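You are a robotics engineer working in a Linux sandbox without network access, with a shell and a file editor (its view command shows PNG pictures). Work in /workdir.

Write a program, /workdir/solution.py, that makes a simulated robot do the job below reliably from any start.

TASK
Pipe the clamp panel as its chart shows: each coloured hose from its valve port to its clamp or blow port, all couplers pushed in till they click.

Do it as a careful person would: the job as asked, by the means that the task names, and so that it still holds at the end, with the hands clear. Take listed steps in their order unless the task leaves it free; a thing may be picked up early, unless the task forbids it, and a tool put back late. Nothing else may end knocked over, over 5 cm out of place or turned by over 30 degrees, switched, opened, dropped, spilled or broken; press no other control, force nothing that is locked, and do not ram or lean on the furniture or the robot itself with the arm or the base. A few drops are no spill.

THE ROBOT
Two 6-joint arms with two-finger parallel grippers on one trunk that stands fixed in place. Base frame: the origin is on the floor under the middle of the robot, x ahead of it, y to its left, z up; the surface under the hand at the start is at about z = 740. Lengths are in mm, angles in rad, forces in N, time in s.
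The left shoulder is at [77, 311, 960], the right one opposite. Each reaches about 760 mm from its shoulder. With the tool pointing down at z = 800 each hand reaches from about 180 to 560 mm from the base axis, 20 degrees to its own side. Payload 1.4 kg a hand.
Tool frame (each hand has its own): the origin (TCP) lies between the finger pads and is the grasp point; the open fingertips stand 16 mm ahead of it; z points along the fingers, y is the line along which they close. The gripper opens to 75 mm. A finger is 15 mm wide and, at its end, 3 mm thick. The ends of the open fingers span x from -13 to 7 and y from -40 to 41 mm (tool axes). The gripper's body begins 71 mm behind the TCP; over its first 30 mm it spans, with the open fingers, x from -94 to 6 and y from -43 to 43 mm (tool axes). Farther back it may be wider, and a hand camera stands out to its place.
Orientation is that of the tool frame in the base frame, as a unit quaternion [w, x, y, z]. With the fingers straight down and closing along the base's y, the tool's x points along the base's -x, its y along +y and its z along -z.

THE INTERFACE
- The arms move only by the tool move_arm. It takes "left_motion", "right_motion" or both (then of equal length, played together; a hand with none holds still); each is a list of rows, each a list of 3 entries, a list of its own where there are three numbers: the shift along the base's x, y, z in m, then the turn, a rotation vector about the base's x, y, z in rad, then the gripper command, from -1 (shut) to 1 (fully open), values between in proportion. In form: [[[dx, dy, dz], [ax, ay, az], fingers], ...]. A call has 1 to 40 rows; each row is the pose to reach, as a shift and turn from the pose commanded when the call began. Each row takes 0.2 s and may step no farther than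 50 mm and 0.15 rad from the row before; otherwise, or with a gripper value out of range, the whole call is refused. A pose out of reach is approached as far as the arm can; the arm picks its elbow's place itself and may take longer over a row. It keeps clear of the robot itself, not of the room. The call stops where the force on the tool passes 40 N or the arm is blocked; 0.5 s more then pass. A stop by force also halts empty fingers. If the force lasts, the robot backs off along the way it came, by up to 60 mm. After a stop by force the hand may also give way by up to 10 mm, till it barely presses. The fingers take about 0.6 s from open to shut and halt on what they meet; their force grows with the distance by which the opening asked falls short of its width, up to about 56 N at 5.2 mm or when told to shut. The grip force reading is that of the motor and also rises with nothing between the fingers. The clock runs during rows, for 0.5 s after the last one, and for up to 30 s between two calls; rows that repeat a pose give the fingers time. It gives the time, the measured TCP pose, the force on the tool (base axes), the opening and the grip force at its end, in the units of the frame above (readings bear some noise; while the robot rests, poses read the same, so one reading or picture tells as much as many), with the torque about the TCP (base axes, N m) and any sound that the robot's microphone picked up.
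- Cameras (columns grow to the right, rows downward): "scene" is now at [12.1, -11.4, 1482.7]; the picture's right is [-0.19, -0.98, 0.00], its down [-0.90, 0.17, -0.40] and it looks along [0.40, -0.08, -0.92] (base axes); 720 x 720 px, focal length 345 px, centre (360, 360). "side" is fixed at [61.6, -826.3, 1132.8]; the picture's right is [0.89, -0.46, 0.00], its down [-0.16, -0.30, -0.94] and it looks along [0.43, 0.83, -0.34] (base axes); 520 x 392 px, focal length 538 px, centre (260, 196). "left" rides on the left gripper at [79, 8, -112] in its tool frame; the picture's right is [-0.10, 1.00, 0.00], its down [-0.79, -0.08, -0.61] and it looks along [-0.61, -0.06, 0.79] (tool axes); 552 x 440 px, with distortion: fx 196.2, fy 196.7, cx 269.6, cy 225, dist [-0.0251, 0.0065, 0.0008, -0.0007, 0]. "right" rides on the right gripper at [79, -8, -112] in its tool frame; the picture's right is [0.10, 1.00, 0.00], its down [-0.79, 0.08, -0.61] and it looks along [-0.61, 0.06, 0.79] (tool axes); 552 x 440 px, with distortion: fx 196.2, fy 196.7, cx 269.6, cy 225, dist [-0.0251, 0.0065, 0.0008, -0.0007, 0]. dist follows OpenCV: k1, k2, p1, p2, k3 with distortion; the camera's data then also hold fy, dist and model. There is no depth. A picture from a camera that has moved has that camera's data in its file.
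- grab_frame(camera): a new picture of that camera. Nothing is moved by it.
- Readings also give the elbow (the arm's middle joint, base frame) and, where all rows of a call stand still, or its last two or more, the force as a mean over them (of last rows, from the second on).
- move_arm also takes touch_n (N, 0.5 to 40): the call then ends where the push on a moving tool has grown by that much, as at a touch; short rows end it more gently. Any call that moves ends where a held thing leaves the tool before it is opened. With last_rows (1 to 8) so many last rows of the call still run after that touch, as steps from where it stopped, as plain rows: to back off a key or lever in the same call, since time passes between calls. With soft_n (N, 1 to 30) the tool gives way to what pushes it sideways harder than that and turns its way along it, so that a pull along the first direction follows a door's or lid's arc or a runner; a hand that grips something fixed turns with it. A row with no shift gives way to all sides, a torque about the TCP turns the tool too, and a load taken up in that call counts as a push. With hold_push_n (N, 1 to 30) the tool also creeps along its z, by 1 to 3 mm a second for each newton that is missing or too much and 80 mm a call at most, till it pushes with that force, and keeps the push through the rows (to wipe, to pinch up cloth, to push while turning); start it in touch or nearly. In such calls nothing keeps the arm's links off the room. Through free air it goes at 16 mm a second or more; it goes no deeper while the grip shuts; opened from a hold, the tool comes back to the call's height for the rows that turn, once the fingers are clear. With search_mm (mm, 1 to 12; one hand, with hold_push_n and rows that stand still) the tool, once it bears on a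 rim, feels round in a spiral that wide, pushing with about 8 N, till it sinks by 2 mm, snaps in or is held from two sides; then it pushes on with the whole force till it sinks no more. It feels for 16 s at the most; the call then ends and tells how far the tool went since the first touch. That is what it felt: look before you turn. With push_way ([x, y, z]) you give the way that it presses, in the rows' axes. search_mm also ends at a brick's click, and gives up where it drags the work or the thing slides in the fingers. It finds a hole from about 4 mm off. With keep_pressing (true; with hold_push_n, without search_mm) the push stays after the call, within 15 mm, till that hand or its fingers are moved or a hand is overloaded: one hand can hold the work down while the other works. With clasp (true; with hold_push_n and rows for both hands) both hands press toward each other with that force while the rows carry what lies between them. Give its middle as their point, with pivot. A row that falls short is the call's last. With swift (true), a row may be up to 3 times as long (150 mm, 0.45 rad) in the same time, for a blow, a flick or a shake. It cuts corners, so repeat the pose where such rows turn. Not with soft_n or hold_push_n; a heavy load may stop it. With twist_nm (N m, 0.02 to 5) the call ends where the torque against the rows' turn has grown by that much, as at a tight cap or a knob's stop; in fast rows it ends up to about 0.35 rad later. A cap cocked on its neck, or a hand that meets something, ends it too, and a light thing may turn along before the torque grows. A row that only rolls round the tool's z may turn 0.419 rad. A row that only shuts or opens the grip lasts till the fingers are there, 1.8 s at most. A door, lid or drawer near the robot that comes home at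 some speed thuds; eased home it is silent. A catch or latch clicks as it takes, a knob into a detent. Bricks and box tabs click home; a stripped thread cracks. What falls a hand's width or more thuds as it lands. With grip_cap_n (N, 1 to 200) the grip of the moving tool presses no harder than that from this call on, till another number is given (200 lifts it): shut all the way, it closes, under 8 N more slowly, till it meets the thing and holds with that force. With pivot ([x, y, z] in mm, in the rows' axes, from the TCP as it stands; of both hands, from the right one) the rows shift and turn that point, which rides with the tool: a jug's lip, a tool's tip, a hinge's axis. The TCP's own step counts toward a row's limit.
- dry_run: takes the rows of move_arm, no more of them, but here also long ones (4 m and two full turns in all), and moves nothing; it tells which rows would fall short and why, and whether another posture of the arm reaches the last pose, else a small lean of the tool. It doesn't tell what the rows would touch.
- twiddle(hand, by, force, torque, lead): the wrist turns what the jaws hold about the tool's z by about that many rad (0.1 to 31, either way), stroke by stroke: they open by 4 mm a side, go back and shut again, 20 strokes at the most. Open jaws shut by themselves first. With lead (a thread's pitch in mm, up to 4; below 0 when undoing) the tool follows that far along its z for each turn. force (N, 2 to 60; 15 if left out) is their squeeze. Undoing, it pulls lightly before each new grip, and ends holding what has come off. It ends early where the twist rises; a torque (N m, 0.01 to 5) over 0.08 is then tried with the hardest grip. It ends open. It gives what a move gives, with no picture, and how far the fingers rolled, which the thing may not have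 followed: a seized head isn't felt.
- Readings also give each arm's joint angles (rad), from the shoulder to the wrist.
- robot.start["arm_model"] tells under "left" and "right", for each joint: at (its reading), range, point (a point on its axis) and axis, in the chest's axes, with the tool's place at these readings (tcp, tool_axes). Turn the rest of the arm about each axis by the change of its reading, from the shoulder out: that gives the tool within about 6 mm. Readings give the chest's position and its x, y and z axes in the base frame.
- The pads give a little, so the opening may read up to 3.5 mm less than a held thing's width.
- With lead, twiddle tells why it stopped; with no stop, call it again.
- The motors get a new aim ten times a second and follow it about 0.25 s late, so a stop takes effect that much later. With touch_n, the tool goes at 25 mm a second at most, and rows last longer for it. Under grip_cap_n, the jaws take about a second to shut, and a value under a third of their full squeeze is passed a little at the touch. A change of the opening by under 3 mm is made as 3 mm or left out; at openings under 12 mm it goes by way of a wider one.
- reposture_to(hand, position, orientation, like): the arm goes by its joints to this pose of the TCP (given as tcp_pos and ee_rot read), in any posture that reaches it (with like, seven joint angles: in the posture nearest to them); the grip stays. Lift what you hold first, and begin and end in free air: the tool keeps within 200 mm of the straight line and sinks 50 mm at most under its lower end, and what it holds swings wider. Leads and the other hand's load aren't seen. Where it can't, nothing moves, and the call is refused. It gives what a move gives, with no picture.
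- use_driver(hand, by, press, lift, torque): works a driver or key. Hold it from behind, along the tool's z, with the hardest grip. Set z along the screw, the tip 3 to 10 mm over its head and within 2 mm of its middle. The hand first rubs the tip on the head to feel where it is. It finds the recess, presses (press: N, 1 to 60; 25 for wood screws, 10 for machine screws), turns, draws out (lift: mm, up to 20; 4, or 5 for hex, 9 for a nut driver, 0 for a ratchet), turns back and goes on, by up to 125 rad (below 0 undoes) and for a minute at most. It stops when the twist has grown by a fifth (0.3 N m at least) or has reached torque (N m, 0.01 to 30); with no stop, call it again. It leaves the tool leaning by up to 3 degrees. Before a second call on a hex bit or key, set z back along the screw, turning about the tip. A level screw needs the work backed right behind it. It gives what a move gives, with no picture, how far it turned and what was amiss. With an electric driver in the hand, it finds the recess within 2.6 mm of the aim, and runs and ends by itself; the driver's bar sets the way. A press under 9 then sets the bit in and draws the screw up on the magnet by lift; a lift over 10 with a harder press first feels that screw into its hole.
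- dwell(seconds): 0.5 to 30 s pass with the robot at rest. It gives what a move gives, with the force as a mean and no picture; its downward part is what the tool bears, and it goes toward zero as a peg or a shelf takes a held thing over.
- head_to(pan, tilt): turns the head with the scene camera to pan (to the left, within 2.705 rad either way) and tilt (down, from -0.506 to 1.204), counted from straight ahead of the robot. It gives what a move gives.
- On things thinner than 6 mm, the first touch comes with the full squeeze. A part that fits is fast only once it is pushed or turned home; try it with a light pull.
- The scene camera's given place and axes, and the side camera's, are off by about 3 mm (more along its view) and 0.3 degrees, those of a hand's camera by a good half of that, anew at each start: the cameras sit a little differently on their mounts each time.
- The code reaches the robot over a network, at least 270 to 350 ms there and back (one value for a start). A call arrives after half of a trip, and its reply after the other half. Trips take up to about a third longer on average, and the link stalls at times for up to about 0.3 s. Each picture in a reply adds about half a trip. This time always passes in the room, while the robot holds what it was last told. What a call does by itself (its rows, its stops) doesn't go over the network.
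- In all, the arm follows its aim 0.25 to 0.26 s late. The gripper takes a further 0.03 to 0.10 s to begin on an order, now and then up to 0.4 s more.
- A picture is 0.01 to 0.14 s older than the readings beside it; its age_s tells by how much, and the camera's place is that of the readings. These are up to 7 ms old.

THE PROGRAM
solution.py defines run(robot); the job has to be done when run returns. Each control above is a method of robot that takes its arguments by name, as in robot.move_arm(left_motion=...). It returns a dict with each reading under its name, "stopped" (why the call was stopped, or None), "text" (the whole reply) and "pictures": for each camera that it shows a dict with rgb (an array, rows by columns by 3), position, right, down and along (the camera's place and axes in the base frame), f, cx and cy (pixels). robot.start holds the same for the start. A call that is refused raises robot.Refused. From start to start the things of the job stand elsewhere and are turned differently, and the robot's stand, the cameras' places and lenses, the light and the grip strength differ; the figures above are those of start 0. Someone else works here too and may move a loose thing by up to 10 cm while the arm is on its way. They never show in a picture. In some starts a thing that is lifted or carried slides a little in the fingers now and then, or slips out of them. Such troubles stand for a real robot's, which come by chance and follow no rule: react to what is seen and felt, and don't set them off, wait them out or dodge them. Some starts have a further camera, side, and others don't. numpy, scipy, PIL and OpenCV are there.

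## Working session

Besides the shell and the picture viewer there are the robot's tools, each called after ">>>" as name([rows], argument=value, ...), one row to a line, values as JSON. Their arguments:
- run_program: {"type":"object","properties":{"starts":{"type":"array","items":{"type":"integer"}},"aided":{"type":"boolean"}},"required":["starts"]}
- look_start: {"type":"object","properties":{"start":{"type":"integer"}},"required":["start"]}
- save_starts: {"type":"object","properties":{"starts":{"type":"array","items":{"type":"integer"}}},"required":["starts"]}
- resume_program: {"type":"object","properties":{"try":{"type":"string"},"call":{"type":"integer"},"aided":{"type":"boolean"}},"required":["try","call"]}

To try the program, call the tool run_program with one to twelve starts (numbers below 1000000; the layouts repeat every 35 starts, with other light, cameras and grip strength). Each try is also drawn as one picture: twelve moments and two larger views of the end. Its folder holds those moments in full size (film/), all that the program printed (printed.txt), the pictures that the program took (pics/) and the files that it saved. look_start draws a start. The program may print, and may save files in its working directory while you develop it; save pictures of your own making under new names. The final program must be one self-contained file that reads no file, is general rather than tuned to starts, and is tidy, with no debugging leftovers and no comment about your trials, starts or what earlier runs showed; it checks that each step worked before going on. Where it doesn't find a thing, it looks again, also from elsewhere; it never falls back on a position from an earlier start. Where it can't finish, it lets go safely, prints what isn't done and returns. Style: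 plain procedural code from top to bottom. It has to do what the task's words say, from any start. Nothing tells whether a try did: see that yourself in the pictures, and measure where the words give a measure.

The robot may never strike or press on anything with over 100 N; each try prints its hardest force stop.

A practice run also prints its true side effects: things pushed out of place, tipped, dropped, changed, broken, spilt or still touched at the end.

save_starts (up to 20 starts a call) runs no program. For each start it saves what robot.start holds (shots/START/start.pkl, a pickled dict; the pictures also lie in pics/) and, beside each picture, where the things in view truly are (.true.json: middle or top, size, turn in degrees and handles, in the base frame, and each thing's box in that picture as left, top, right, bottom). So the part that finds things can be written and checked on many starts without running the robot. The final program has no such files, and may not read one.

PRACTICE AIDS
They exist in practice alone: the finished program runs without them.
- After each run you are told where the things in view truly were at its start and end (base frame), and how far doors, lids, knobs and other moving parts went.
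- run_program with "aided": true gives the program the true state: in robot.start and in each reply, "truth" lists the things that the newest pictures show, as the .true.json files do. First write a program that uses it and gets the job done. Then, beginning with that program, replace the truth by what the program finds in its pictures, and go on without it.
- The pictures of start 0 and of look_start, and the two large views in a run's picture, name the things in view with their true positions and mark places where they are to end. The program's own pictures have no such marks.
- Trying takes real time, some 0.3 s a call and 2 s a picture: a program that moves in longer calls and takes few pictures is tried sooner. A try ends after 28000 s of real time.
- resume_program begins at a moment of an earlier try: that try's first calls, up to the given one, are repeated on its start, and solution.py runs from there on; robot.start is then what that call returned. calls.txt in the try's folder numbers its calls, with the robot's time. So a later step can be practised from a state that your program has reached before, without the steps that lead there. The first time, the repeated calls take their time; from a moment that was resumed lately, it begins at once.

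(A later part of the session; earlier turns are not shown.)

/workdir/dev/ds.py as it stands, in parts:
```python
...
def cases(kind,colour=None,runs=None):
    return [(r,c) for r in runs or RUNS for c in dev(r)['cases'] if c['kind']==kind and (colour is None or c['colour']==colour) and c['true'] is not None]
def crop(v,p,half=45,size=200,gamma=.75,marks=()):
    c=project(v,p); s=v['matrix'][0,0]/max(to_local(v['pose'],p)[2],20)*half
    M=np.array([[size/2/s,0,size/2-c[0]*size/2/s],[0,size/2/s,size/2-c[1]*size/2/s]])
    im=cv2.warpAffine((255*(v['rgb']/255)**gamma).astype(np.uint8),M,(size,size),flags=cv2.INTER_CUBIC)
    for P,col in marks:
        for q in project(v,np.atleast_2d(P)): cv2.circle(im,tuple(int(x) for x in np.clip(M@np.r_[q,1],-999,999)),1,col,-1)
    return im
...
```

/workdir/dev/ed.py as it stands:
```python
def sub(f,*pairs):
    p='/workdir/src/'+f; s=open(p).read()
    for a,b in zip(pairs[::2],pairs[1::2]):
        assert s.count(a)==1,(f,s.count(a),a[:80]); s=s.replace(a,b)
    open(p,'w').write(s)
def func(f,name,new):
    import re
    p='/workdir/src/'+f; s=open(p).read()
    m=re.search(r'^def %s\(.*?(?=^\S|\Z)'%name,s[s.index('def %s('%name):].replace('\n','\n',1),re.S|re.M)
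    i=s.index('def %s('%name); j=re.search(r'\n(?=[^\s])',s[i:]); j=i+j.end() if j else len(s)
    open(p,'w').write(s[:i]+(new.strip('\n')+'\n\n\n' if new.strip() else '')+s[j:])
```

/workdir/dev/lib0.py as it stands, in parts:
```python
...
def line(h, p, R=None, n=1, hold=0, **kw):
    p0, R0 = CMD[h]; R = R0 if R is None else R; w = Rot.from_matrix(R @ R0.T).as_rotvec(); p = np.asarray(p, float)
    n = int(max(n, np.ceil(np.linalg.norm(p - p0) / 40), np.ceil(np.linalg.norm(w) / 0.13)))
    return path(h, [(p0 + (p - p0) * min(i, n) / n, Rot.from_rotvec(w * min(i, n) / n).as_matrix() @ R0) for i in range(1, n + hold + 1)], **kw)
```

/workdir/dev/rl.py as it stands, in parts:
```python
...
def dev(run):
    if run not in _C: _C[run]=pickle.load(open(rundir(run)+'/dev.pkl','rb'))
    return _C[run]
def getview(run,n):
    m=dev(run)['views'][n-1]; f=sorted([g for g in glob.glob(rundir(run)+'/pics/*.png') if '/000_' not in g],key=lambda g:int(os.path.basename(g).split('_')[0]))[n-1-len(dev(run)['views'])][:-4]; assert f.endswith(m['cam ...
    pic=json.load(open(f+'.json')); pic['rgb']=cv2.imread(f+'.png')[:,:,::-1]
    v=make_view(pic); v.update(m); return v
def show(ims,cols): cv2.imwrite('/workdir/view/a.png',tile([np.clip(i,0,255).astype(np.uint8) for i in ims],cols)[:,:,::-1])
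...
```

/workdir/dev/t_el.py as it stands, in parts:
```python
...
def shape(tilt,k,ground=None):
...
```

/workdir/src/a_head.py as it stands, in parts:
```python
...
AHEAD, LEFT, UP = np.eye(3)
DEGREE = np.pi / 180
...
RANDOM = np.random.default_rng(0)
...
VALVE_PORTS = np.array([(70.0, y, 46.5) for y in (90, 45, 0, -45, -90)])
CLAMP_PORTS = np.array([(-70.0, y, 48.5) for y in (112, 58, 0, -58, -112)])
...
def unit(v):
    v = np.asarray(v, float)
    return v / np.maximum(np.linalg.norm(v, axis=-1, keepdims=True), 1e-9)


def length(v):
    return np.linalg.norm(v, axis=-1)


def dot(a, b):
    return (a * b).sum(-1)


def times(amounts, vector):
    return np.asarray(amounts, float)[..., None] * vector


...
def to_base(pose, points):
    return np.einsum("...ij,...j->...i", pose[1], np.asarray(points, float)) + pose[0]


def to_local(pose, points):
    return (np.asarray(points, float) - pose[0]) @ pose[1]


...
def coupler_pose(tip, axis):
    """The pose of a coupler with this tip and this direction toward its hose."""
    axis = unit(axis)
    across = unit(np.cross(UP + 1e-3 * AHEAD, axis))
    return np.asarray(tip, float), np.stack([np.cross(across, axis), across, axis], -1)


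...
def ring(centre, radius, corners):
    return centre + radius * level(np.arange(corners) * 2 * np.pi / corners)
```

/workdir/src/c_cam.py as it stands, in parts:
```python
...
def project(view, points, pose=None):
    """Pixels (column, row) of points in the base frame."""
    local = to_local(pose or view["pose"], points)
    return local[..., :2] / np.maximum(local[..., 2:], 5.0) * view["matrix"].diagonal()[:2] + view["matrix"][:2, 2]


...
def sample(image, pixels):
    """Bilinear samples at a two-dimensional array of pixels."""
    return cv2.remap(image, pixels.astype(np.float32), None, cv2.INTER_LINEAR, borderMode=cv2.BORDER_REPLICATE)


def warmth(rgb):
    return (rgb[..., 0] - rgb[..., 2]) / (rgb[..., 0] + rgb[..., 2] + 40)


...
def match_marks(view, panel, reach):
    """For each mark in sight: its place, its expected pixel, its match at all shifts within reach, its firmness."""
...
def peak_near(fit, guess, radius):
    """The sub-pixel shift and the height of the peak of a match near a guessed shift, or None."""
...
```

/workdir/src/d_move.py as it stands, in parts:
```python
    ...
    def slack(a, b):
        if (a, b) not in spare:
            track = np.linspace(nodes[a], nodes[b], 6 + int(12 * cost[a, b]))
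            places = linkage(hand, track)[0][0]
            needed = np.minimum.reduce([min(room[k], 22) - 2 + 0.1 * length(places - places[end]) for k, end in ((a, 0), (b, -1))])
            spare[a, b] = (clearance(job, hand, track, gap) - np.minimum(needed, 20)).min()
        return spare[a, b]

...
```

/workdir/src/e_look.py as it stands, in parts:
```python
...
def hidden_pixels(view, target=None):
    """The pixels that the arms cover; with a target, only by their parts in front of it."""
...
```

View /workdir/view/a.png

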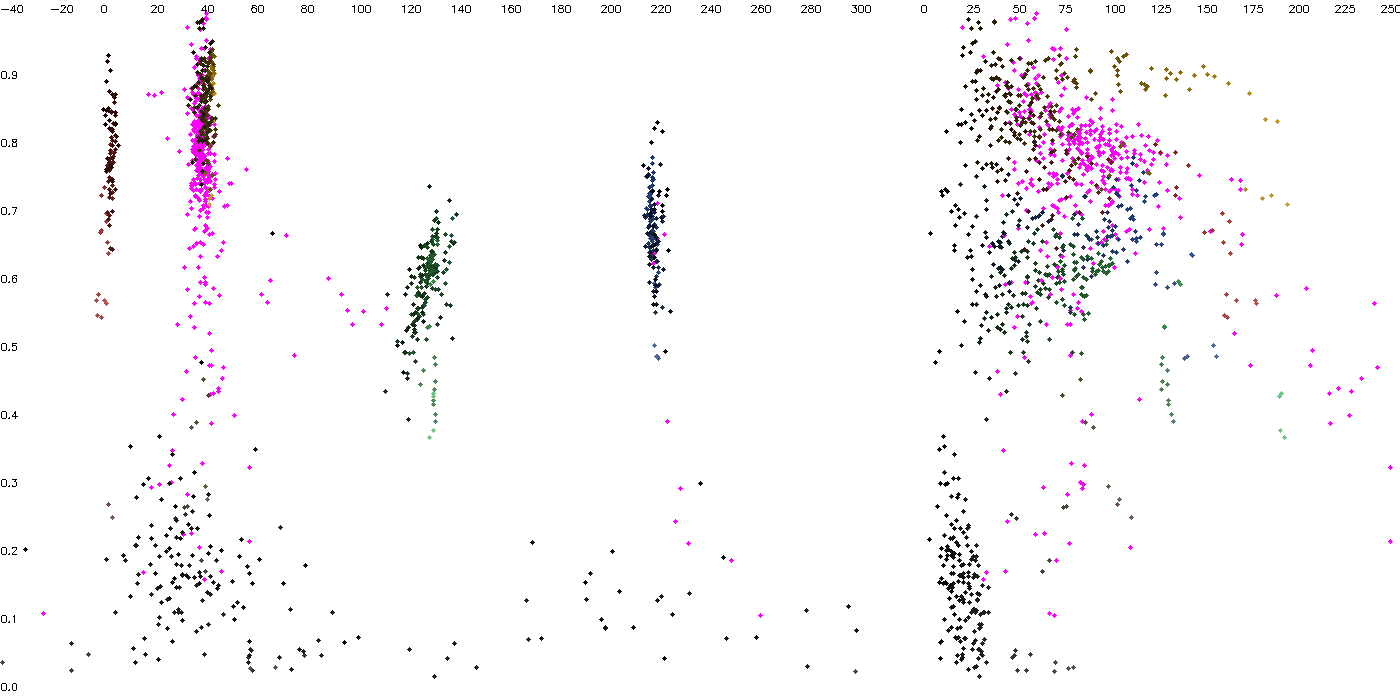

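```bash
cd /workdir/dev; cat > c2.py <<'E'
from ds import *
ims=[]
for r,c in cases('free',runs=['29','30.31','31.41']):
    v=getview(r,c['views'][1]); t=c['true']; a=t[1][:,2]
    side=unit(np.cross(a,v['pose'][0]-t[0])); ang=np.degrees(np.arccos(a@unit(v['pose'][0]-t[0]-20*a)))
    for k in c['views']:
        v=getview(r,k); ang=np.degrees(np.arccos(a@unit(v['pose'][0]-t[0]-20*a))); d=to_local(v['pose'],t[0])[2]
        if abs(ang-90)<14 and d<150 and len(ims)<8:
            side=unit(np.cross(a,v['pose'][0]-t[0]))
            Z,S=np.meshgrid(np.arange(65,-8,-.125),np.arange(-11,11,.125),indexing='ij')
            im=cv2.remap(v['rgb'],project(v,t[0]+times(Z,a)+times(S,side)).astype(np.float32),None,cv2.INTER_CUBIC)
            im=(255*(np.clip(im,0,255)/255)**.7).astype(np.uint8)
            for z in range(0,61,5): cv2.line(im,(0,(65-z)*8),(14 if z%10==0 else 7,(65-z)*8),(255,0,255))
            for s in (-7.5,7.5,-3.7,3.7): cv2.line(im,(int((s+11)*8),560),(int((s+11)*8),584),(255,0,255))
            cv2.putText(im,'%s %d %d %d'%(r,k,ang,d),(2,12),0,.4,(255,255,0)); ims.append(im)
show(ims,8)
E
python3 c2.py
```

```text
(no output)
```

View /workdir/view/a.png

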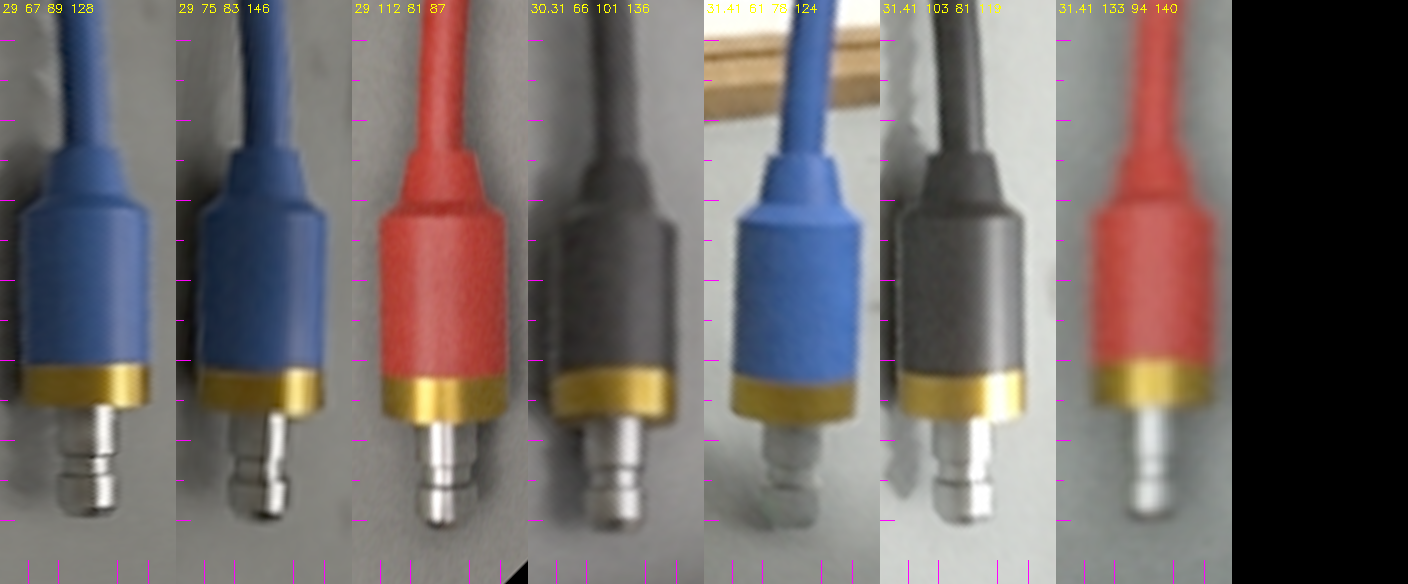

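```bash
cd /workdir/dev; cat > ../src/f_see.py <<'E'
# ---------------------------------------------------------------- finding couplers in pictures

COLOURS = ("red", "blue", "yellow", "green", "black")
# Hue and least saturation; brass looks like the yellow hose.
TINTS = {"red": (2, 0.3), "blue": (217, 0.3), "yellow": (42, 0.4), "green": (130, 0.2)}
STEEL, BRASS, RUBBER = range(3)
MIDDLE = 21.0
# Spots on a coupler's edges: the part inside, the distance from the tip, the radius, the angle round
# from the camera's side, which way is outward (0 sideways, 1 toward the hose, -1 toward the tip), weight.
EDGES = np.array(
    [(STEEL, z, 3.7, angle, 0, 0.7) for z in (2, 4.5, 9, 11.5) for angle in (-90, 90)] + [(STEEL, 0.5, 3.0, 0, -1, 0.7)]
    + [(BRASS, z, 7.8, angle, 0, 1.5) for z in (15, 17) for angle in (-90, 90)]
    + [(part, z, 7.8, angle, way, 1.0) for part, z, way in ((BRASS, 13.5, -1), (BRASS, 18.6, 1), (RUBBER, 18.6, -1))
       for angle in (-50, -32, -12, 12, 32, 50)]
    + [(RUBBER, z, 7.8, angle, 0, 1.0) for z in (21, 24, 27, 30, 33, 36) for angle in (-90, 90)]
    + [(RUBBER, 38.8, 7.8, angle, 1, 1.0) for angle in (-56, 56)]
    + [(RUBBER, z, radius, angle, 0, 0.8) for z, radius in ((44.5, 4.4), (50, 3.0), (56, 3.0)) for angle in (-90, 90)])
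# Spots inside it: the part, the distance from the tip, the angle round from the camera's side.
INSIDE = np.array([(BRASS, 16, angle) for angle in (-50, -30, -10, 10, 30, 50)]
                  + [(RUBBER, z, angle) for z in (22, 28, 34) for angle in (-40, 0, 40)])


def ramp(values, zero, one):
    return np.clip((values - zero) / (one - zero), 0, 1)


def likeness(rgb, colour):
    """How much each pixel looks like a colour, from 0 to 1."""
    hue, saturation, value = cv2.split(cv2.cvtColor(rgb, cv2.COLOR_RGB2HSV))
    saturation = saturation * value / (value + 6)
    if colour == "steel":
        return ramp(value, 15, 45) * ramp(saturation, 0.6, 0.35)
    if colour == "black":
        return ramp(value, 100, 35) * ramp(saturation, 0.42, 0.18)
    middle, least = TINTS[colour]
    return ramp(abs((hue - middle + 180) % 360 - 180), 30, 14) * ramp(saturation, least, least + 0.3)


def tinted(view, colour, target):
    """The view with the layers that a coupler of one colour near a target is matched against."""
    rgb = cv2.GaussianBlur(view["rgb"], (0, 0), 0.5)
    seen = 1 - hidden_pixels(view, target).astype(np.float32)
    seen[[0, -1]] = seen[:, [0, -1]] = 0
    return dict(view, shades=np.sqrt(rgb + 4), parts=np.dstack([likeness(rgb, name) for name in ("steel", "yellow", colour)] + [seen]))


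def coupler_scores(view, guesses):
    """How well a view shows couplers with these middles and axes: about 0.3 to 0.6 for a true one."""
    middles, axes = guesses[:, :3], unit(guesses[:, 3:])
    back = unit(view["pose"][0] - middles)
    sides = unit(np.cross(axes, back))
    frames = np.stack([axes, np.cross(sides, axes), sides], 1) @ view["pose"][1] @ view["matrix"].T
    origins = to_local(view["pose"], middles) @ view["matrix"].T

    def pixels(z, radius, angle, facing=1.0):
        spots = np.stack(np.broadcast_arrays(z - MIDDLE, facing * radius * np.cos(angle * DEGREE), radius * np.sin(angle * DEGREE)), -1)
        points = spots.astype(np.float32) @ frames.astype(np.float32) + origins[:, None].astype(np.float32)
        return points[..., :2] / np.maximum(points[..., 2:], 5)

    part, z, radius, angle, way, weight = EDGES.T
    far_rim = way * (z != 18.6) * dot(axes, back)[:, None] > 0
    edges = pixels(z, radius, angle, np.where(far_rim, -1.0, 1.0))
    along = unit(np.diff(pixels(np.array([10.0, 30.0]), 0.0, 0.0), axis=1))
    across = unit(np.diff(pixels(MIDDLE, 7.0, np.array([-90.0, 90.0])), axis=1))
    outward = 1.25 * (times(way, along) + times((way == 0) * np.sign(angle), across))
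    inner, outer = sample(view["parts"], edges - outward), sample(view["parts"], edges + outward)
    contrast = ((sample(view["shades"], edges - outward) - sample(view["shades"], edges + outward)) ** 2).sum(-1)
    each = (slice(None), np.arange(len(EDGES)), part.astype(int))
    marks = inner[each] * (0.45 * (1 - outer[each]) + 0.55 * contrast / (contrast + 6)) - 0.2
    inside = sample(view["parts"], pixels(INSIDE[:, 1], 7.8, INSIDE[:, 2]))
    filling = (inside[:, np.arange(len(INSIDE)), INSIDE[:, 0]] - 0.6) * inside[..., 3]
    return ((marks * inner[..., 3] * outer[..., 3]) @ weight + filling.sum(1)) / weight.sum()


def best_fits(view, guesses, slack, count):
    """Improve the best distinct guesses by random steps. Returns them and their scores, best first.

    slack(trials, origins) tells what it costs to stray from the guesses that they began as.
    """
    scores = np.concatenate([coupler_scores(view, some) - slack(some, some) for some in np.array_split(guesses, len(guesses) // 2000 + 1)])
    chosen = []
    while len(chosen) < count and scores.max() > -np.inf:
        chosen.append(guesses[scores.argmax()])
        aside = np.cross(guesses[:, :3] - chosen[-1][:3], unit(chosen[-1][:3] - view["pose"][0]))
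        scores[(length(aside) < 5) & (length(guesses[:, 3:] - chosen[-1][3:]) < 0.5)] = -np.inf
    fits, origins = np.array(chosen), np.repeat(chosen, 40, 0)
    for size in np.geomspace(2.0, 0.2, 12):
        steps = RANDOM.normal(0, size, (len(fits), 40, 6)) * (1, 1, 1, 0.06, 0.06, 0.06)
        steps[..., :3] += times(RANDOM.normal(0, 3 * size, steps.shape[:2]), unit(fits[:, None, :3] - view["pose"][0]))
        steps[:, 0] = 0
        trials = (fits[:, None] + steps).reshape(-1, 6)
        trials[:, 3:] = unit(trials[:, 3:])
        scores = (coupler_scores(view, trials) - slack(trials, origins)).reshape(-1, 40)
        fits = trials.reshape(-1, 40, 6)[np.arange(len(fits)), scores.argmax(1)]
    order = np.argsort(-scores.max(1))
    return fits[order], scores.max(1)[order]


def as_guess(coupler):
    return np.r_[to_base(coupler, MIDDLE * UP), coupler[1][:, 2]]


def as_coupler(guess):
    return coupler_pose(guess[:3] - MIDDLE * unit(guess[3:]), guess[3:])


E
cat >> ds.py <<'E'
def outline(v,g):
    a=unit(g[3:]); s=unit(np.cross(a,v['pose'][0]-g[:3])); f=np.cross(s,a); P=[]
    for z,r in ((0,0),(3,3.7),(9,3.7),(13.5,7.8),(18.6,7.8),(28,7.8),(38,7.8),(46,4),(56,3)):
        P+=[g[:3]+(z-MIDDLE)*a+k*r*s for k in(-1,1)]
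    P+=[g[:3]+(z-MIDDLE)*a+7.8*f for z in(13.5,18.6)]
    return np.array(P)
E
cat > f1.py <<'E'
from ds import *
kind=sys.argv[1]; R=[]; ims=[]
for r,c in cases(kind):
    t=as_guess(c['true'])
    for j,k in enumerate(c['views']):
        v=getview(r,k); t0=time.time(); tv=tinted(v,c['colour'],t[:3])
        sig=np.r_[[6.]*3,[.15]*3] if kind=='free' else np.r_[[4.]*3,[.1]*3]
        g=t+RANDOM.normal(0,1,6)*sig*.7; g[3:]=unit(g[3:])
        G=g+RANDOM.normal(0,1.2,(2500,6))*sig; G[:,3:]=unit(G[:,3:])
        F,S=best_fits(tv,G,lambda x,o:0.004*(((x-g)/sig)**2).sum(1),5); f=F[0]
        s=unit(t[:3]-v['pose'][0]); n=unit(np.cross(s,t[3:])); u=np.cross(n,s); e=f-t
        R.append((r,k,c['colour'],j,v['sure'],coupler_scores(tv,f[None])[0],e[:3]@n,e[:3]@u,e[:3]@s,np.degrees(e[3:]@n),time.time()-t0))
        im=crop(v,t[:3],40,marks=[(outline(v,f),(0,255,255)),(c['true'][0],(255,0,255))]); cv2.putText(im,'%s %d %d %.2f'%(r,k,v['sure'],R[-1][5]),(2,12),0,.4,(255,255,0)); ims.append(im)
A=np.array([x[3:] for x in R],float); C=np.array([x[2] for x in R])
np.set_printoptions(precision=2)
for col in COLOURS:
  for j in (0,1):
    a=A[(C==col)&(A[:,0]==j)]; b=a[a[:,1]>0]
    print(col,j,len(a),len(b),'score',np.percentile(a[:,2],[0,10,50]),'med',np.median(b[:,3:7],0),'p90',np.percentile(abs(b[:,3:7]),90,0))
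print(A[:,-1].mean())
bad=np.hypot(A[:,3],A[:,4])/np.where(A[:,1],1.5,3)+abs(A[:,6])/5
o=list(np.argsort(-bad)[:21]); o+=[k for k in np.argsort(A[:,2]) if k not in o][:14]
show([ims[k] for k in o],7)
E
python3 f1.py free
```

```text
red 0 9 9 score [0.38 0.43 0.51] med [ 0.13 -0.43  9.    0.19] p90 [ 1.06  2.29 16.62  1.01]
red 1 9 5 score [0.43 0.44 0.56] med [ 0.27  0.32 13.72  0.27] p90 [ 0.97  1.29 15.15  1.84]
blue 0 21 20 score [0.15 0.19 0.34] med [-0.18 -1.17 10.39  0.19] p90 [ 1.05  3.49 15.11  1.83]
blue 1 21 17 score [0.27 0.31 0.37] med [ 0.2  -0.99 10.6   0.33] p90 [ 1.31  3.83 18.14  1.48]
yellow 0 15 15 score [-0.37  0.29  0.45] med [0.4  0.88 8.07 0.47] p90 [ 1.06  1.83 15.72  1.64]
yellow 1 15 8 score [0.39 0.4  0.46] med [ 0.15  0.91 11.37  0.97] p90 [ 0.74  1.18 14.43  1.91]
green 0 20 20 score [0.23 0.3  0.35] med [-0.8   0.03  9.38  0.11] p90 [ 1.6   2.76 16.95  1.35]
green 1 20 13 score [0.28 0.34 0.4 ] med [ 0.36 -0.6   9.62  0.32] p90 [ 1.3   2.42 11.59  1.79]
black 0 20 19 score [0.19 0.26 0.34] med [-0.17 -0.36 10.25  0.07] p90 [ 5.87  2.5  15.84  1.89]
black 1 20 13 score [0.17 0.26 0.39] med [-0.08 -0.35  7.99  0.45] p90 [ 1.49  2.25 13.35  2.75]
0.05287605173447553
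```

View /workdir/view/a.png

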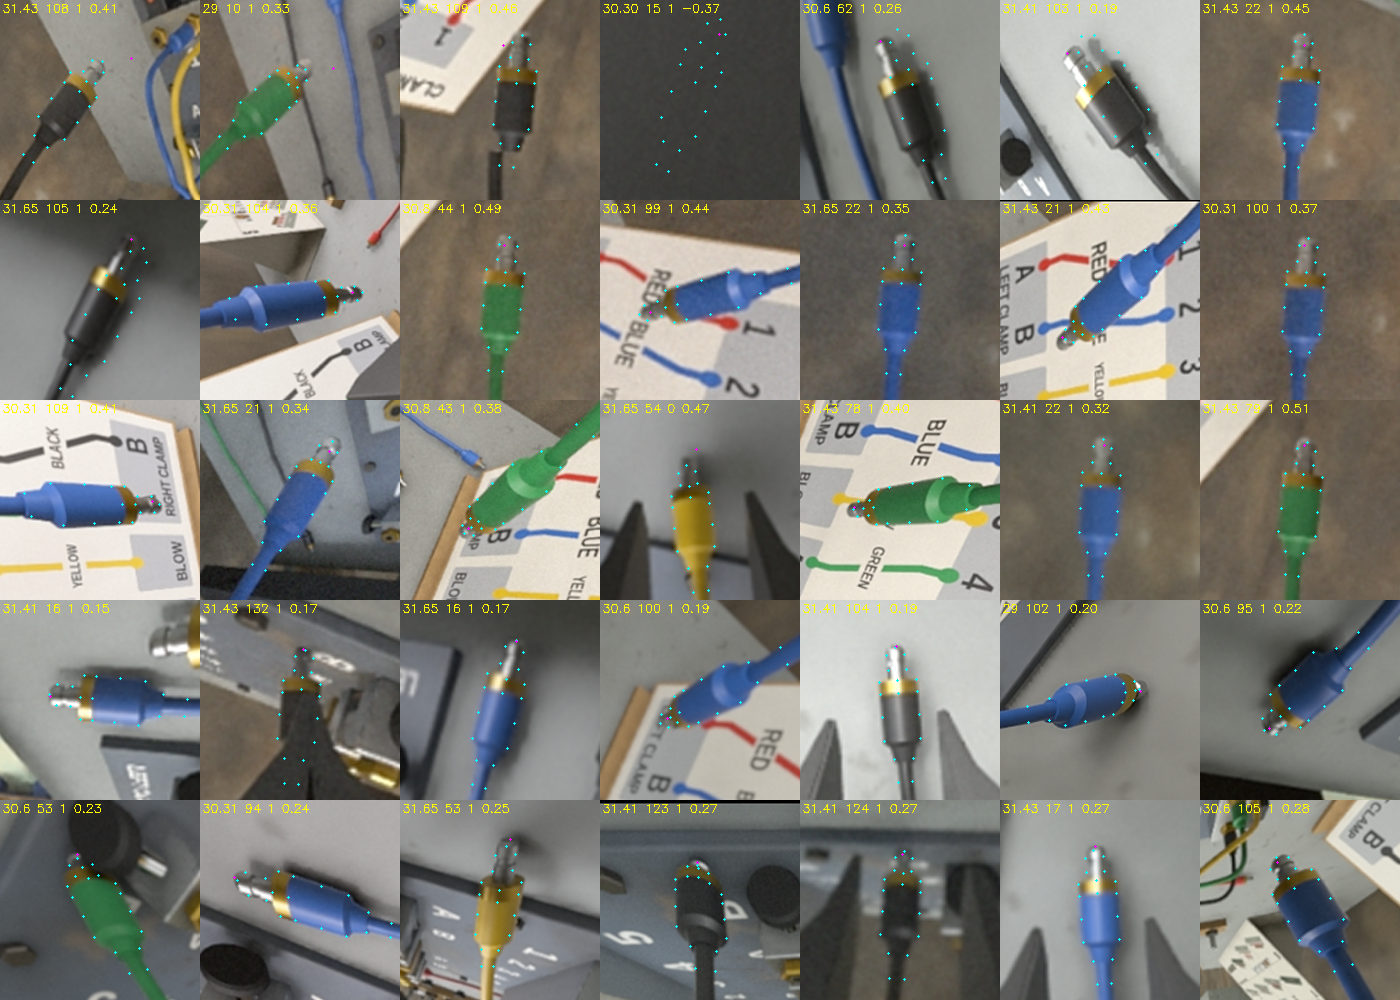

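```bash
cd /workdir/dev; PYTHONPATH=. python3 - <<'E'
from ed import *
sub('f_see.py','''    outward = 1.25 * (times(way, along) + times((way == 0) * np.sign(angle), across))
    inner, outer = sample(view["parts"], edges - outward), sample(view["parts"], edges + outward)
    contrast = ((sample(view["shades"], edges - outward) - sample(view["shades"], edges + outward)) ** 2).sum(-1)
''','''    outward = times(way, along) + times((way == 0) * np.sign(angle), across)
    inner, outer = sample(view["parts"], edges - 1.6 * outward), sample(view["parts"], edges + 1.1 * outward)
    contrast = length(sample(view["shades"], edges - 0.9 * outward) - sample(view["shades"], edges + 0.9 * outward))
''','''(0.45 * (1 - outer[each]) + 0.55 * contrast / (contrast + 6)) - 0.2''','''(0.35 * (1 - outer[each]) + 0.9 * contrast / (contrast + 3)) - 0.2''',
'''    return ((marks * inner[..., 3] * outer[..., 3]) @ weight + filling.sum(1)) / weight.sum()''',
'''    weight = weight * view["trust"][each[2]]
    return ((marks * inner[..., 3] * outer[..., 3]) @ weight + filling @ view["trust"][INSIDE[:, 0]]) / weight.sum()''',
'''    return dict(view, shades=np.sqrt(rgb + 4), parts=np.dstack([likeness(rgb, name) for name in ("steel", "yellow", colour)] + [seen]))''',
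'''    brass = likeness(rgb, "yellow")
    brass = np.maximum(brass, ramp(rgb[..., 0], 150, 220) * ramp(warmth(rgb), 0.04, 0.15) * cv2.dilate(brass, np.ones((7, 7))))
    return dict(view, shades=np.sqrt(rgb + 4), parts=np.dstack([likeness(rgb, "steel"), brass, likeness(rgb, colour), seen]),
                trust=np.array([1.0, 1.0, 0.5 if colour == "black" else 1.0]))''',
'ramp(value, 100, 35) *','ramp(value, 125, 45) *','''(BRASS, z, 7.8, angle, 0, 1.5)''','''(BRASS, z, 7.8, angle, 0, 2.0)''',
'"blue": (217, 0.3)','"blue": (217, 0.26)')
E
python3 f1.py free; python3 f1.py held
```

```text
red 0 9 9 score [0.37 0.45 0.5 ] med [ 0.08  0.35  6.45 -0.18] p90 [ 1.31  2.65 16.54  1.19]
red 1 9 5 score [0.48 0.48 0.57] med [ 0.28  0.43  8.83 -0.09] p90 [ 0.55  1.58 12.06  0.68]
blue 0 21 20 score [0.21 0.28 0.41] med [-0.29 -0.98  6.88  0.1 ] p90 [ 1.2   3.2  13.44  1.81]
blue 1 21 17 score [0.34 0.36 0.45] med [ 0.21 -0.75  8.12  0.19] p90 [ 1.35  3.75 13.51  1.3 ]
yellow 0 15 15 score [-0.37  0.32  0.47] med [0.44 0.64 5.48 0.27] p90 [ 1.12  1.9  12.77  2.  ]
yellow 1 15 8 score [0.42 0.44 0.5 ] med [0.06 0.69 7.92 0.35] p90 [ 0.84  0.97 12.75  1.56]
green 0 20 20 score [0.24 0.31 0.37] med [-0.8   0.02  7.91  0.25] p90 [ 1.56  2.91 15.49  1.59]
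green 1 20 13 score [0.3  0.38 0.46] med [ 0.19 -0.78  8.31 -0.33] p90 [ 1.41  2.73 11.43  1.44]
black 0 20 19 score [0.16 0.24 0.33] med [-0.27 -0.6   9.07 -0.15] p90 [ 1.87  3.22 13.93  1.41]
black 1 20 13 score [0.17 0.27 0.43] med [ 0.1  -0.89  9.95  0.56] p90 [ 1.65  2.38 17.09  2.44]
0.048378454937654386
red 0 15 8 score [0.07 0.08 0.15] med [-1.27  0.84  1.04 -3.25] p90 [2.77 3.85 4.25 6.93]
red 1 15 15 score [0.44 0.5  0.53] med [ 0.82 -0.77  5.69  1.24] p90 [1.59 1.04 9.69 2.76]
blue 0 17 10 score [0.12 0.13 0.2 ] med [0.2  0.12 0.6  1.2 ] p90 [1.23 1.97 5.67 2.14]
blue 1 17 15 score [0.32 0.34 0.37] med [-0.03 -0.74  5.51  0.26] p90 [1.22 1.45 9.11 1.58]
yellow 0 31 31 score [0.14 0.18 0.28] med [ 0.19  0.03  2.74 -0.1 ] p90 [2.22 1.13 7.59 3.34]
yellow 1 31 31 score [0.29 0.34 0.38] med [-0.98 -0.45  5.29 -0.25] p90 [1.77 1.31 8.3  2.31]
green 0 26 24 score [0.04 0.11 0.2 ] med [ 0.21 -0.08  3.41  0.39] p90 [1.09 1.28 6.34 4.19]
green 1 26 26 score [0.29 0.34 0.4 ] med [-0.85 -0.56  4.72 -1.15] p90 [1.2  1.   7.53 4.23]
black 0 25 22 score [0.06 0.1  0.19] med [0.36 0.09 2.82 0.76] p90 [ 1.54 13.48  9.27 10.65]
black 1 25 25 score [0.28 0.32 0.39] med [-0.9  -0.61  2.82 -1.79] p90 [1.49 1.02 6.92 3.62]
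0.04292269234071698
```

View /workdir/view/a.png

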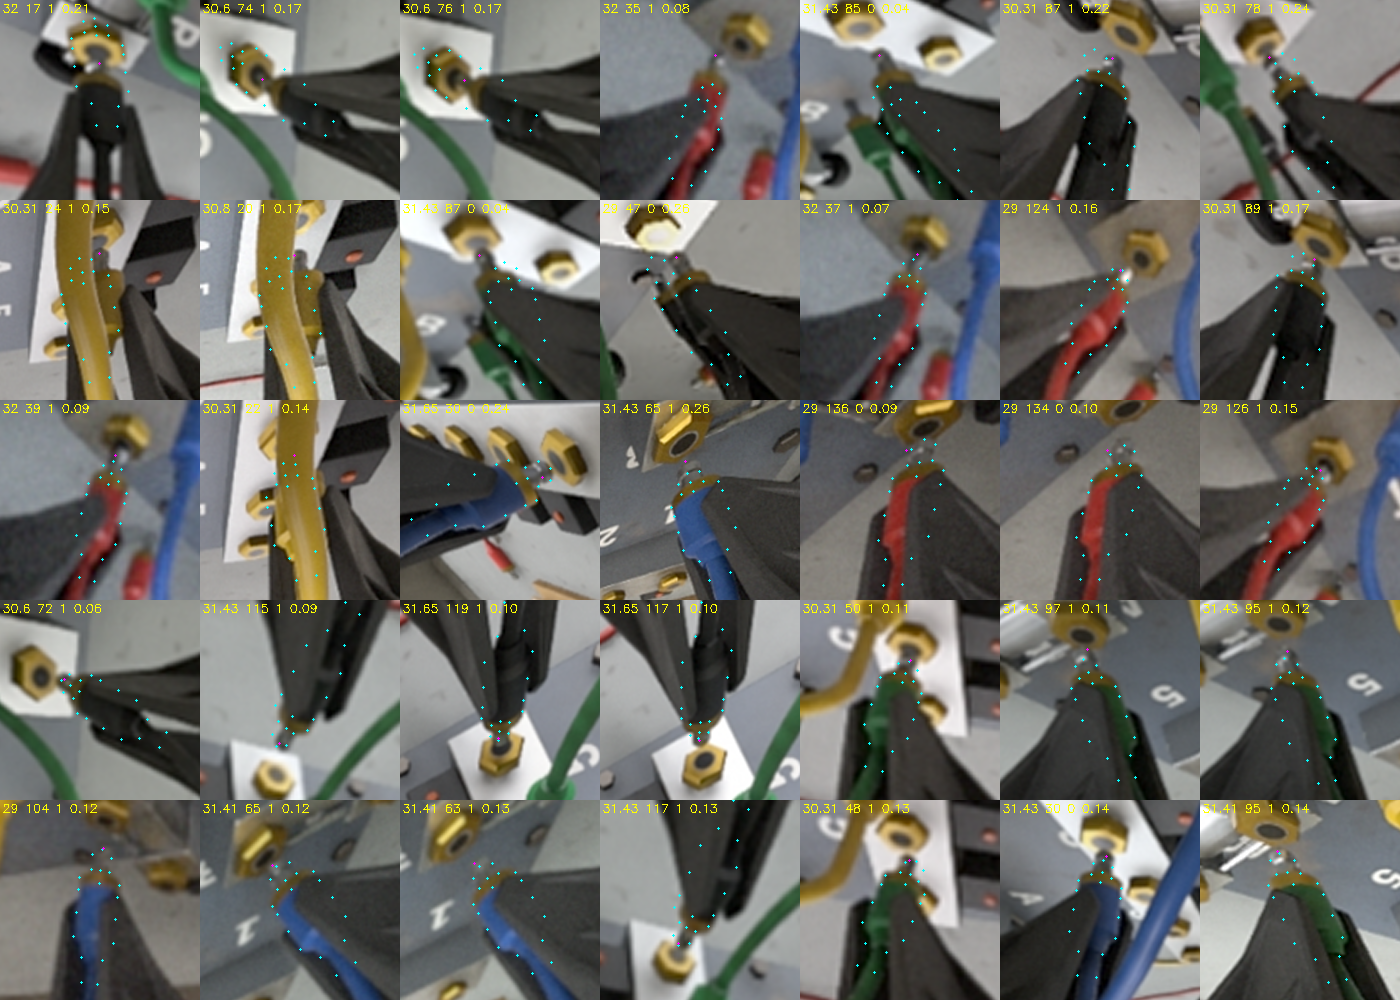

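```bash
cd /workdir/dev; python3 - <<'E'
from ds import *
last=None
for r,c in cases('held'):
    g,t=c['guess'],c['true']; first=last is None or c['views'][0]!=last+2; last=c['views'][0]
    if first: print(); print('%-6s %-6s %s'%(r,c['colour'],c['hand'][0]),c['plugged'][c['colour']],end=' ')
    print(to_local(g,to_base(t,28*UP))-28*UP,np.degrees(t[1][:,2]@g[1])[:2].round(),end=' | ')
E
```

```text
29     green  r 0 [-2.3 -0.7 -1.2] [ 0. -1.] | [-0.   0.6 -1.3] [ 0. -1.] | 
29     green  r 1 [ 0.3 -0.5 -1.4] [-0.  0.] | [-0.2  0.3  0.6] [-0. -0.] | 
29     black  r 0 [-0.6 -0.8 -0.3] [ 1. -2.] | [ 1.1  0.9 -0.5] [ 1. -2.] | [-0.1  0.2 -0. ] [1. 4.] | 
29     black  r 1 [ 0.1  0.2 -0.9] [ 2. -2.] | [-0.   0.4 -1. ] [-1.  3.] | 
29     blue   l 0 [11.4  0.1 -0.5] [5. 0.] | [ 1.1  0.1 -0.8] [-1.  1.] | [0.7 0.4 0.2] [ 1. -1.] | 
29     blue   l 1 [-0.1 -0.5 -1.5] [-1. -1.] | [ 1.   0.4 -0.3] [-0.  0.] | 
29     red    l 0 [-1.7  0.5  0. ] [1. 0.] | [ 1.  -0.1 -0.5] [0. 0.] | 
29     red    l 1 [-0.4 -0.2 -0.3] [1. 0.] | [ 1.2 -0.6 -0.2] [-0.  0.] | 
30.30  yellow r 0 [ 0.9 -0.2  0.3] [ 0. -2.] | [-0.1 -0.7 -1. ] [ 1. -2.] | 
30.8   yellow r 0 [-0.9  0.5  0.9] [-0. -2.] | [-0.8  0.2 -0. ] [-2.  1.] | 
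30.8   yellow l 1 [-0.4  0.4 -3.9] [ 8. -1.] | [ 2.  -0.8 -1.1] [-1.  1.] | [-1.1  0.5  0. ] [-1.  1.] | 
30.6   yellow r 0 [ 0.9 -0.5  2.2] [ 0. -1.] | [-0.3 -0.  -0.1] [-1.  2.] | 
30.6   yellow l 1 [ 1.5  1.5 -1.2] [-2.  0.] | [ 0.4 -0.  -0.3] [-1.  0.] | 
30.6   green  r 0 [-1.2 -0.  -2.4] [ 0. -1.] | [ 0.3 -0.7 -0.2] [ 1. -1.] | 
30.6   green  r 1 [0.1 0.1 0.6] [ 2. -3.] | [-0.6  0.3  0.1] [-0.  3.] | 
30.6   black  r 0 [-1.3 -0.5 -0.4] [ 2. -1.] | [ 1.1  0.1 -0.5] [-1.  0.] | [-0.6 -0.2 -0. ] [ 0. -1.] | 
30.6   black  r 1 [ 0.  -0.2 -1.3] [-1.  0.] | [-0.6 -0.1 -0.2] [-1.  0.] | 
30.31  yellow r 0 [1.6 0.3 0.6] [-1.  0.] | [-0.9 -0.9 -0.8] [ 1. -2.] | [0.5 0.4 0.4] [2. 2.] | 
30.31  yellow l 1 [1.9 0.1 0.9] [ 0. -0.] | [ 0.1 -0.3  0.2] [ 0. -0.] | 
30.31  green  r 0 [-3.6 -0.4 -3.6] [-0. -1.] | [ 0.2 -0.  -0.1] [ 1. -0.] | 
30.31  green  r 1 [ 1.7 -0.7 -0.9] [-2.  1.] | [ 0.3  0.3 -0. ] [ 2. -3.] | [ 0.4 -0.1 -0.3] [-2.  3.] | 
30.31  black  r 0 [-2.2 -1.1 -2.9] [-0. -1.] | [ 1.3  0.6 -0.2] [ 1. -0.] | [-1.1 -0.3  0.2] [ 0. -1.] | 
30.31  black  r 1 [-0.6 -0.4  0.9] [-0. -1.] | [ 0.7  0.2 -0. ] [-2.  1.] | 
31.65  blue   r 0 [ 2.  -0.3 -1.5] [-1. -1.] | [-0.2 -1.3 -0.1] [ 1. -0.] | 
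31.65  yellow r 0 [ 0.7 -1.   1.9] [ 0. -2.] | [ 0.6  0.2 -0.7] [-0.  2.] | [-1.6 -0.8 -0.2] [ 0. -1.] | 
31.65  yellow l 1 [ 3.3  1.4 -0.2] [8. 2.] | [ 0.5 -0.7 -0.5] [-1. -1.] | [-0.2 -0.1 -0.4] [-0. -0.] | 
31.65  blue   l 1 [ 1.2  1.6 -0.3] [ 3. -1.] | [ 0.8 -0.5 -0.2] [ 1. -1.] | 
31.65  green  r 0 [-3.  -1.  -3.5] [ 1. -0.] | [0.3 0.4 0.1] [-0.  0.] | 
31.65  green  r 1 [-0.3  0.2 -0.7] [-1.  1.] | [-0.  -0.4 -0.1] [ 0. -1.] | 
31.65  black  r 0 [-2.6 -0.6 -1.9] [-1. -1.] | [-0.2 -0.3 -0.3] [ 1. -1.] | 
31.43  blue   r 0 [-1.5  1.1 -2.7] [-3.  1.] | [ 1.2 -1.1 -0.8] [1. 0.] | 
31.43  yellow r 0 [-0.7  0.5  2. ] [ 0. -2.] | [-0.8  0.4 -0.9] [1. 3.] | [ 0.4 -0.3  0.7] [-0.  0.] | 
31.43  yellow l 1 [-10.8   0.3 -10.4] [10. -2.] | [-0.6  0.5 -0.4] [-2.  1.] | 
31.43  blue   l 1 [ 3.3 -0.1 -2.2] [ 4. -0.] | [1.2 0.1 0.6] [0. 0.] | 
31.43  green  r 0 [-0.8  0.4 -0.5] [-1. -0.] | [ 1.2 -0.5 -0. ] [-0.  0.] | 
31.43  green  r 1 [ 1.4  1.1 -0.4] [-0.  2.] | [0.2 0.4 0.1] [-2. -0.] | 
31.43  black  r 0 [-2.5 -0.   0.2] [ 2. -1.] | [ 0.5  0.  -0.3] [0. 1.] | 
31.41  blue   r 0 [ 0.7  0.8 -0.2] [-0.  0.] | [0.3 0.1 0.2] [-1. -1.] | 
31.41  yellow r 0 [ 0.6 -0.2  0.7] [-0. -1.] | [-0.1 -0.2  0.2] [ 1. -1.] | 
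31.41  yellow l 1 [ 2.4 -0.3 -3. ] [7. 0.] | [ 0.6 -0.6  0.3] [ 0. -0.] | 
31.41  blue   l 1 [ 1.4 -0.7 -0.2] [3. 0.] | [-0.3 -0.5 -0.2] [-0. -0.] | 
31.41  green  r 0 [-1.7 -0.9 -1. ] [ 0. -1.] | [ 0.1  0.5 -0.9] [ 1. -1.] | 
31.41  green  r 1 [ 1.   0.3 -1.1] [-1. -0.] | [-0.9 -0.2  0.3] [ 2. -0.] | [ 0.8  0.4 -0.2] [-1. -0.] | 
31.41  black  r 0 [-1.7 -0.  -2. ] [-0. -1.] | [ 0.4 -0.  -0.1] [-0. -0.] | 
31.41  black  r 1 [-2.6  0.1 -1.3] [-0. -0.] | [-0.5  0.4 -0.3] [-0. -0.] | 
31.41  red    l 0 [-1.5  0.2 -2.3] [1. 1.] | [ 1.2  0.2 -0.3] [-0.  0.] | [ 0.  -0.4 -0.5] [-2.  1.] | 
31.41  red    l 1 [ 0.5  0.3 -1.7] [2. 0.] | [ 0.9 -1.1 -0.3] [-1.  0.] | [-0.1  0.9  0.4] [-1.  1.] | 
32     black  r 1 [ 0.6 -0.1  0.9] [-2.  1.] | [ 1.  -0.1  0.5] [-1. -0.] | 
32     red    l 0 [-4.4  0.9 -3.6] [2. 1.] | [ 0.9  0.  -1. ] [-1.  0.] | [ 0.3 -0.5  0.6] [2. 1.] | 
32     red    l 1 [2.3 1.  1.5] [-0.  0.] | [ 1.5 -1.1  0.3] [0. 0.] | 
```

```bash
cd /workdir/dev; cat > f2.py <<'E'
from ds import *
ims=[];R=[]
for r,c in cases('held'):
    panel=dev(r)['state']['panel']; ports=to_base(panel,np.r_[VALVE_PORTS,CLAMP_PORTS]); port=ports[length(ports-c['true'][0]).argmin()]
    for j,k in enumerate(c['views']):
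        v=getview(r,k)
        ms=[m for m in match_marks(v,panel,8) if length(m[0]-port)<10]
        pk=ms and peak_near(ms[0][2],(0,0),8)
        mm=to_local(v['pose'],port)[2]/196
        R.append((j,v['sure'],bool(pk),*((pk[0]*mm) if pk else (np.nan,np.nan)),pk[1] if pk else 0))
        if not pk or (v['sure'] and length(pk[0])*mm>1.2):
            im=crop(v,port,40,marks=[(ring(port,5,8),(0,255,255))]); cv2.putText(im,'%s %d %d %.2f %s'%(r,k,v['sure'],ms[0][2].max() if ms else -1,pk and pk[0]),(2,12),0,.4,(255,0,255)); ims.append(im)
A=np.array(R,float); np.set_printoptions(precision=2)
for j in(0,1):
  for s in(0,1):
    a=A[(A[:,0]==j)&(A[:,1]==s)]; print(j,s,len(a),a[:,2].sum(),np.nanpercentile(np.hypot(a[:,3],a[:,4]),[50,90,100]),np.percentile(a[:,5],[10,50]))
print(len(ims)); show(ims[:28],7)
E
python3 f2.py
```

```text
0 0 19 15.0 [1.71 2.89 3.55] [0.   0.82]
0 1 95 88.0 [1.12 3.18 3.93] [0.72 0.84]
1 0 2 2.0 [1.8  1.89 1.91] [0.77 0.82]
1 1 112 112.0 [1.29 1.99 2.37] [0.79 0.86]
108
```

View /workdir/view/a.png

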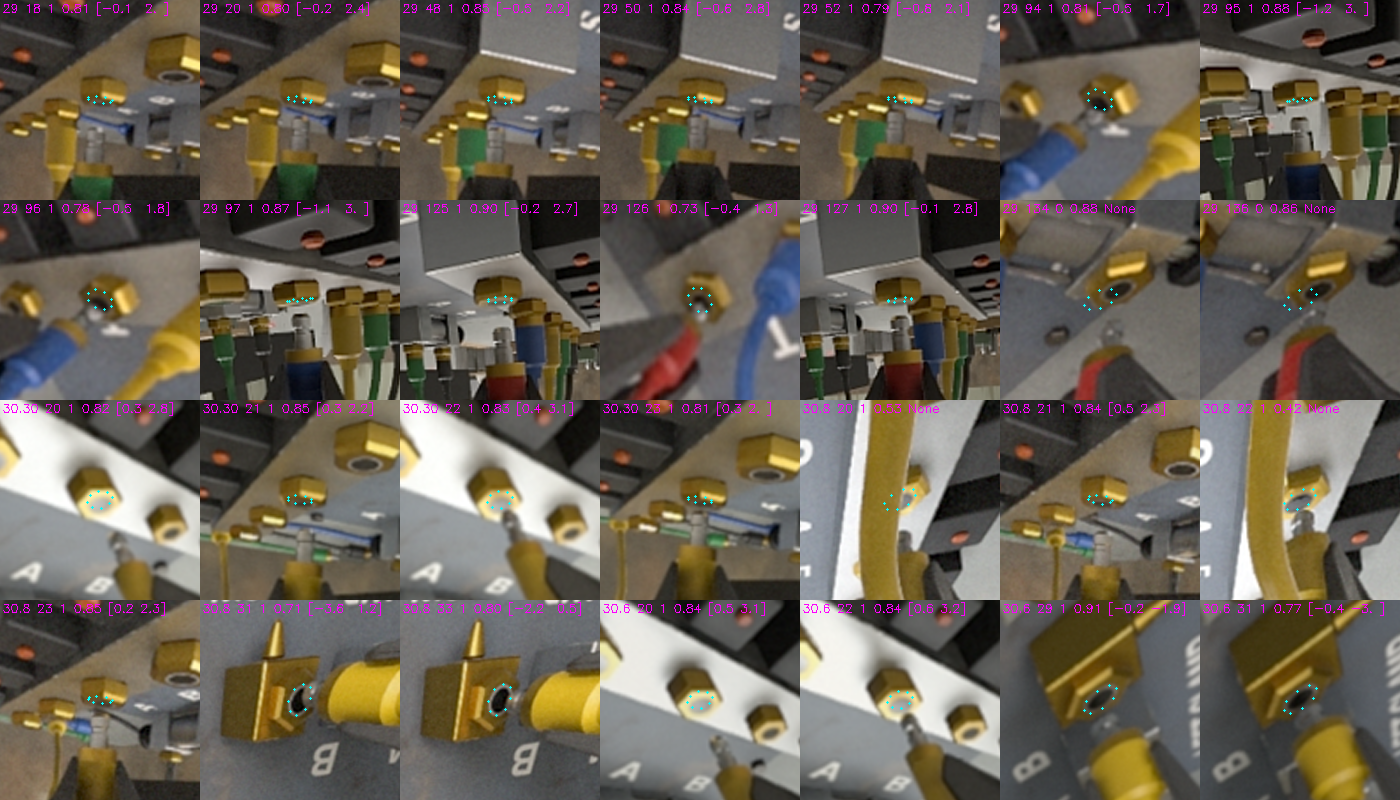

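```bash
cd /workdir/dev; cat > f3.py <<'E'
from ds import *
ims=[]
for r,k,pi in [('29',18,4),('29',95,1),('29',17,3),('31.41',30,1),('30.8',33,7),('29',28,8),('29',60,9),('31.43',95,8),('31.43',65,6),('29',105,6),('31.43',58,7),('29',59,9)]:
    panel=dev(r)['state']['panel']; port=to_base(panel,np.r_[VALVE_PORTS,CLAMP_PORTS])[pi]; v=getview(r,k)
    im=crop(v,port-4*UP,24,340,marks=[(ring(port,5,12),(0,255,255)),(ring(port-UP,10.8,6),(255,0,255)),(ring(port-8.5*UP,10.8,6),(0,0,255))]); cv2.putText(im,'%s %d %d'%(r,k,v['sure']),(2,12),0,.4,(255,0,255)); ims.append(im)
show(ims,4)
t=dev('29')['views'][17]['truth']
for x in t:
    if 'hose' not in x['name'] and 'coupler' not in x['name']: print({k:v for k,v in x.items() if k in('name','centre','size','top')})
E
python3 f3.py | head -30
```

```text
{'name': 'black knurled nut', 'centre': [370.0, -455.0, 748.0], 'size': [28.0, 28.0, 17.0]}
```

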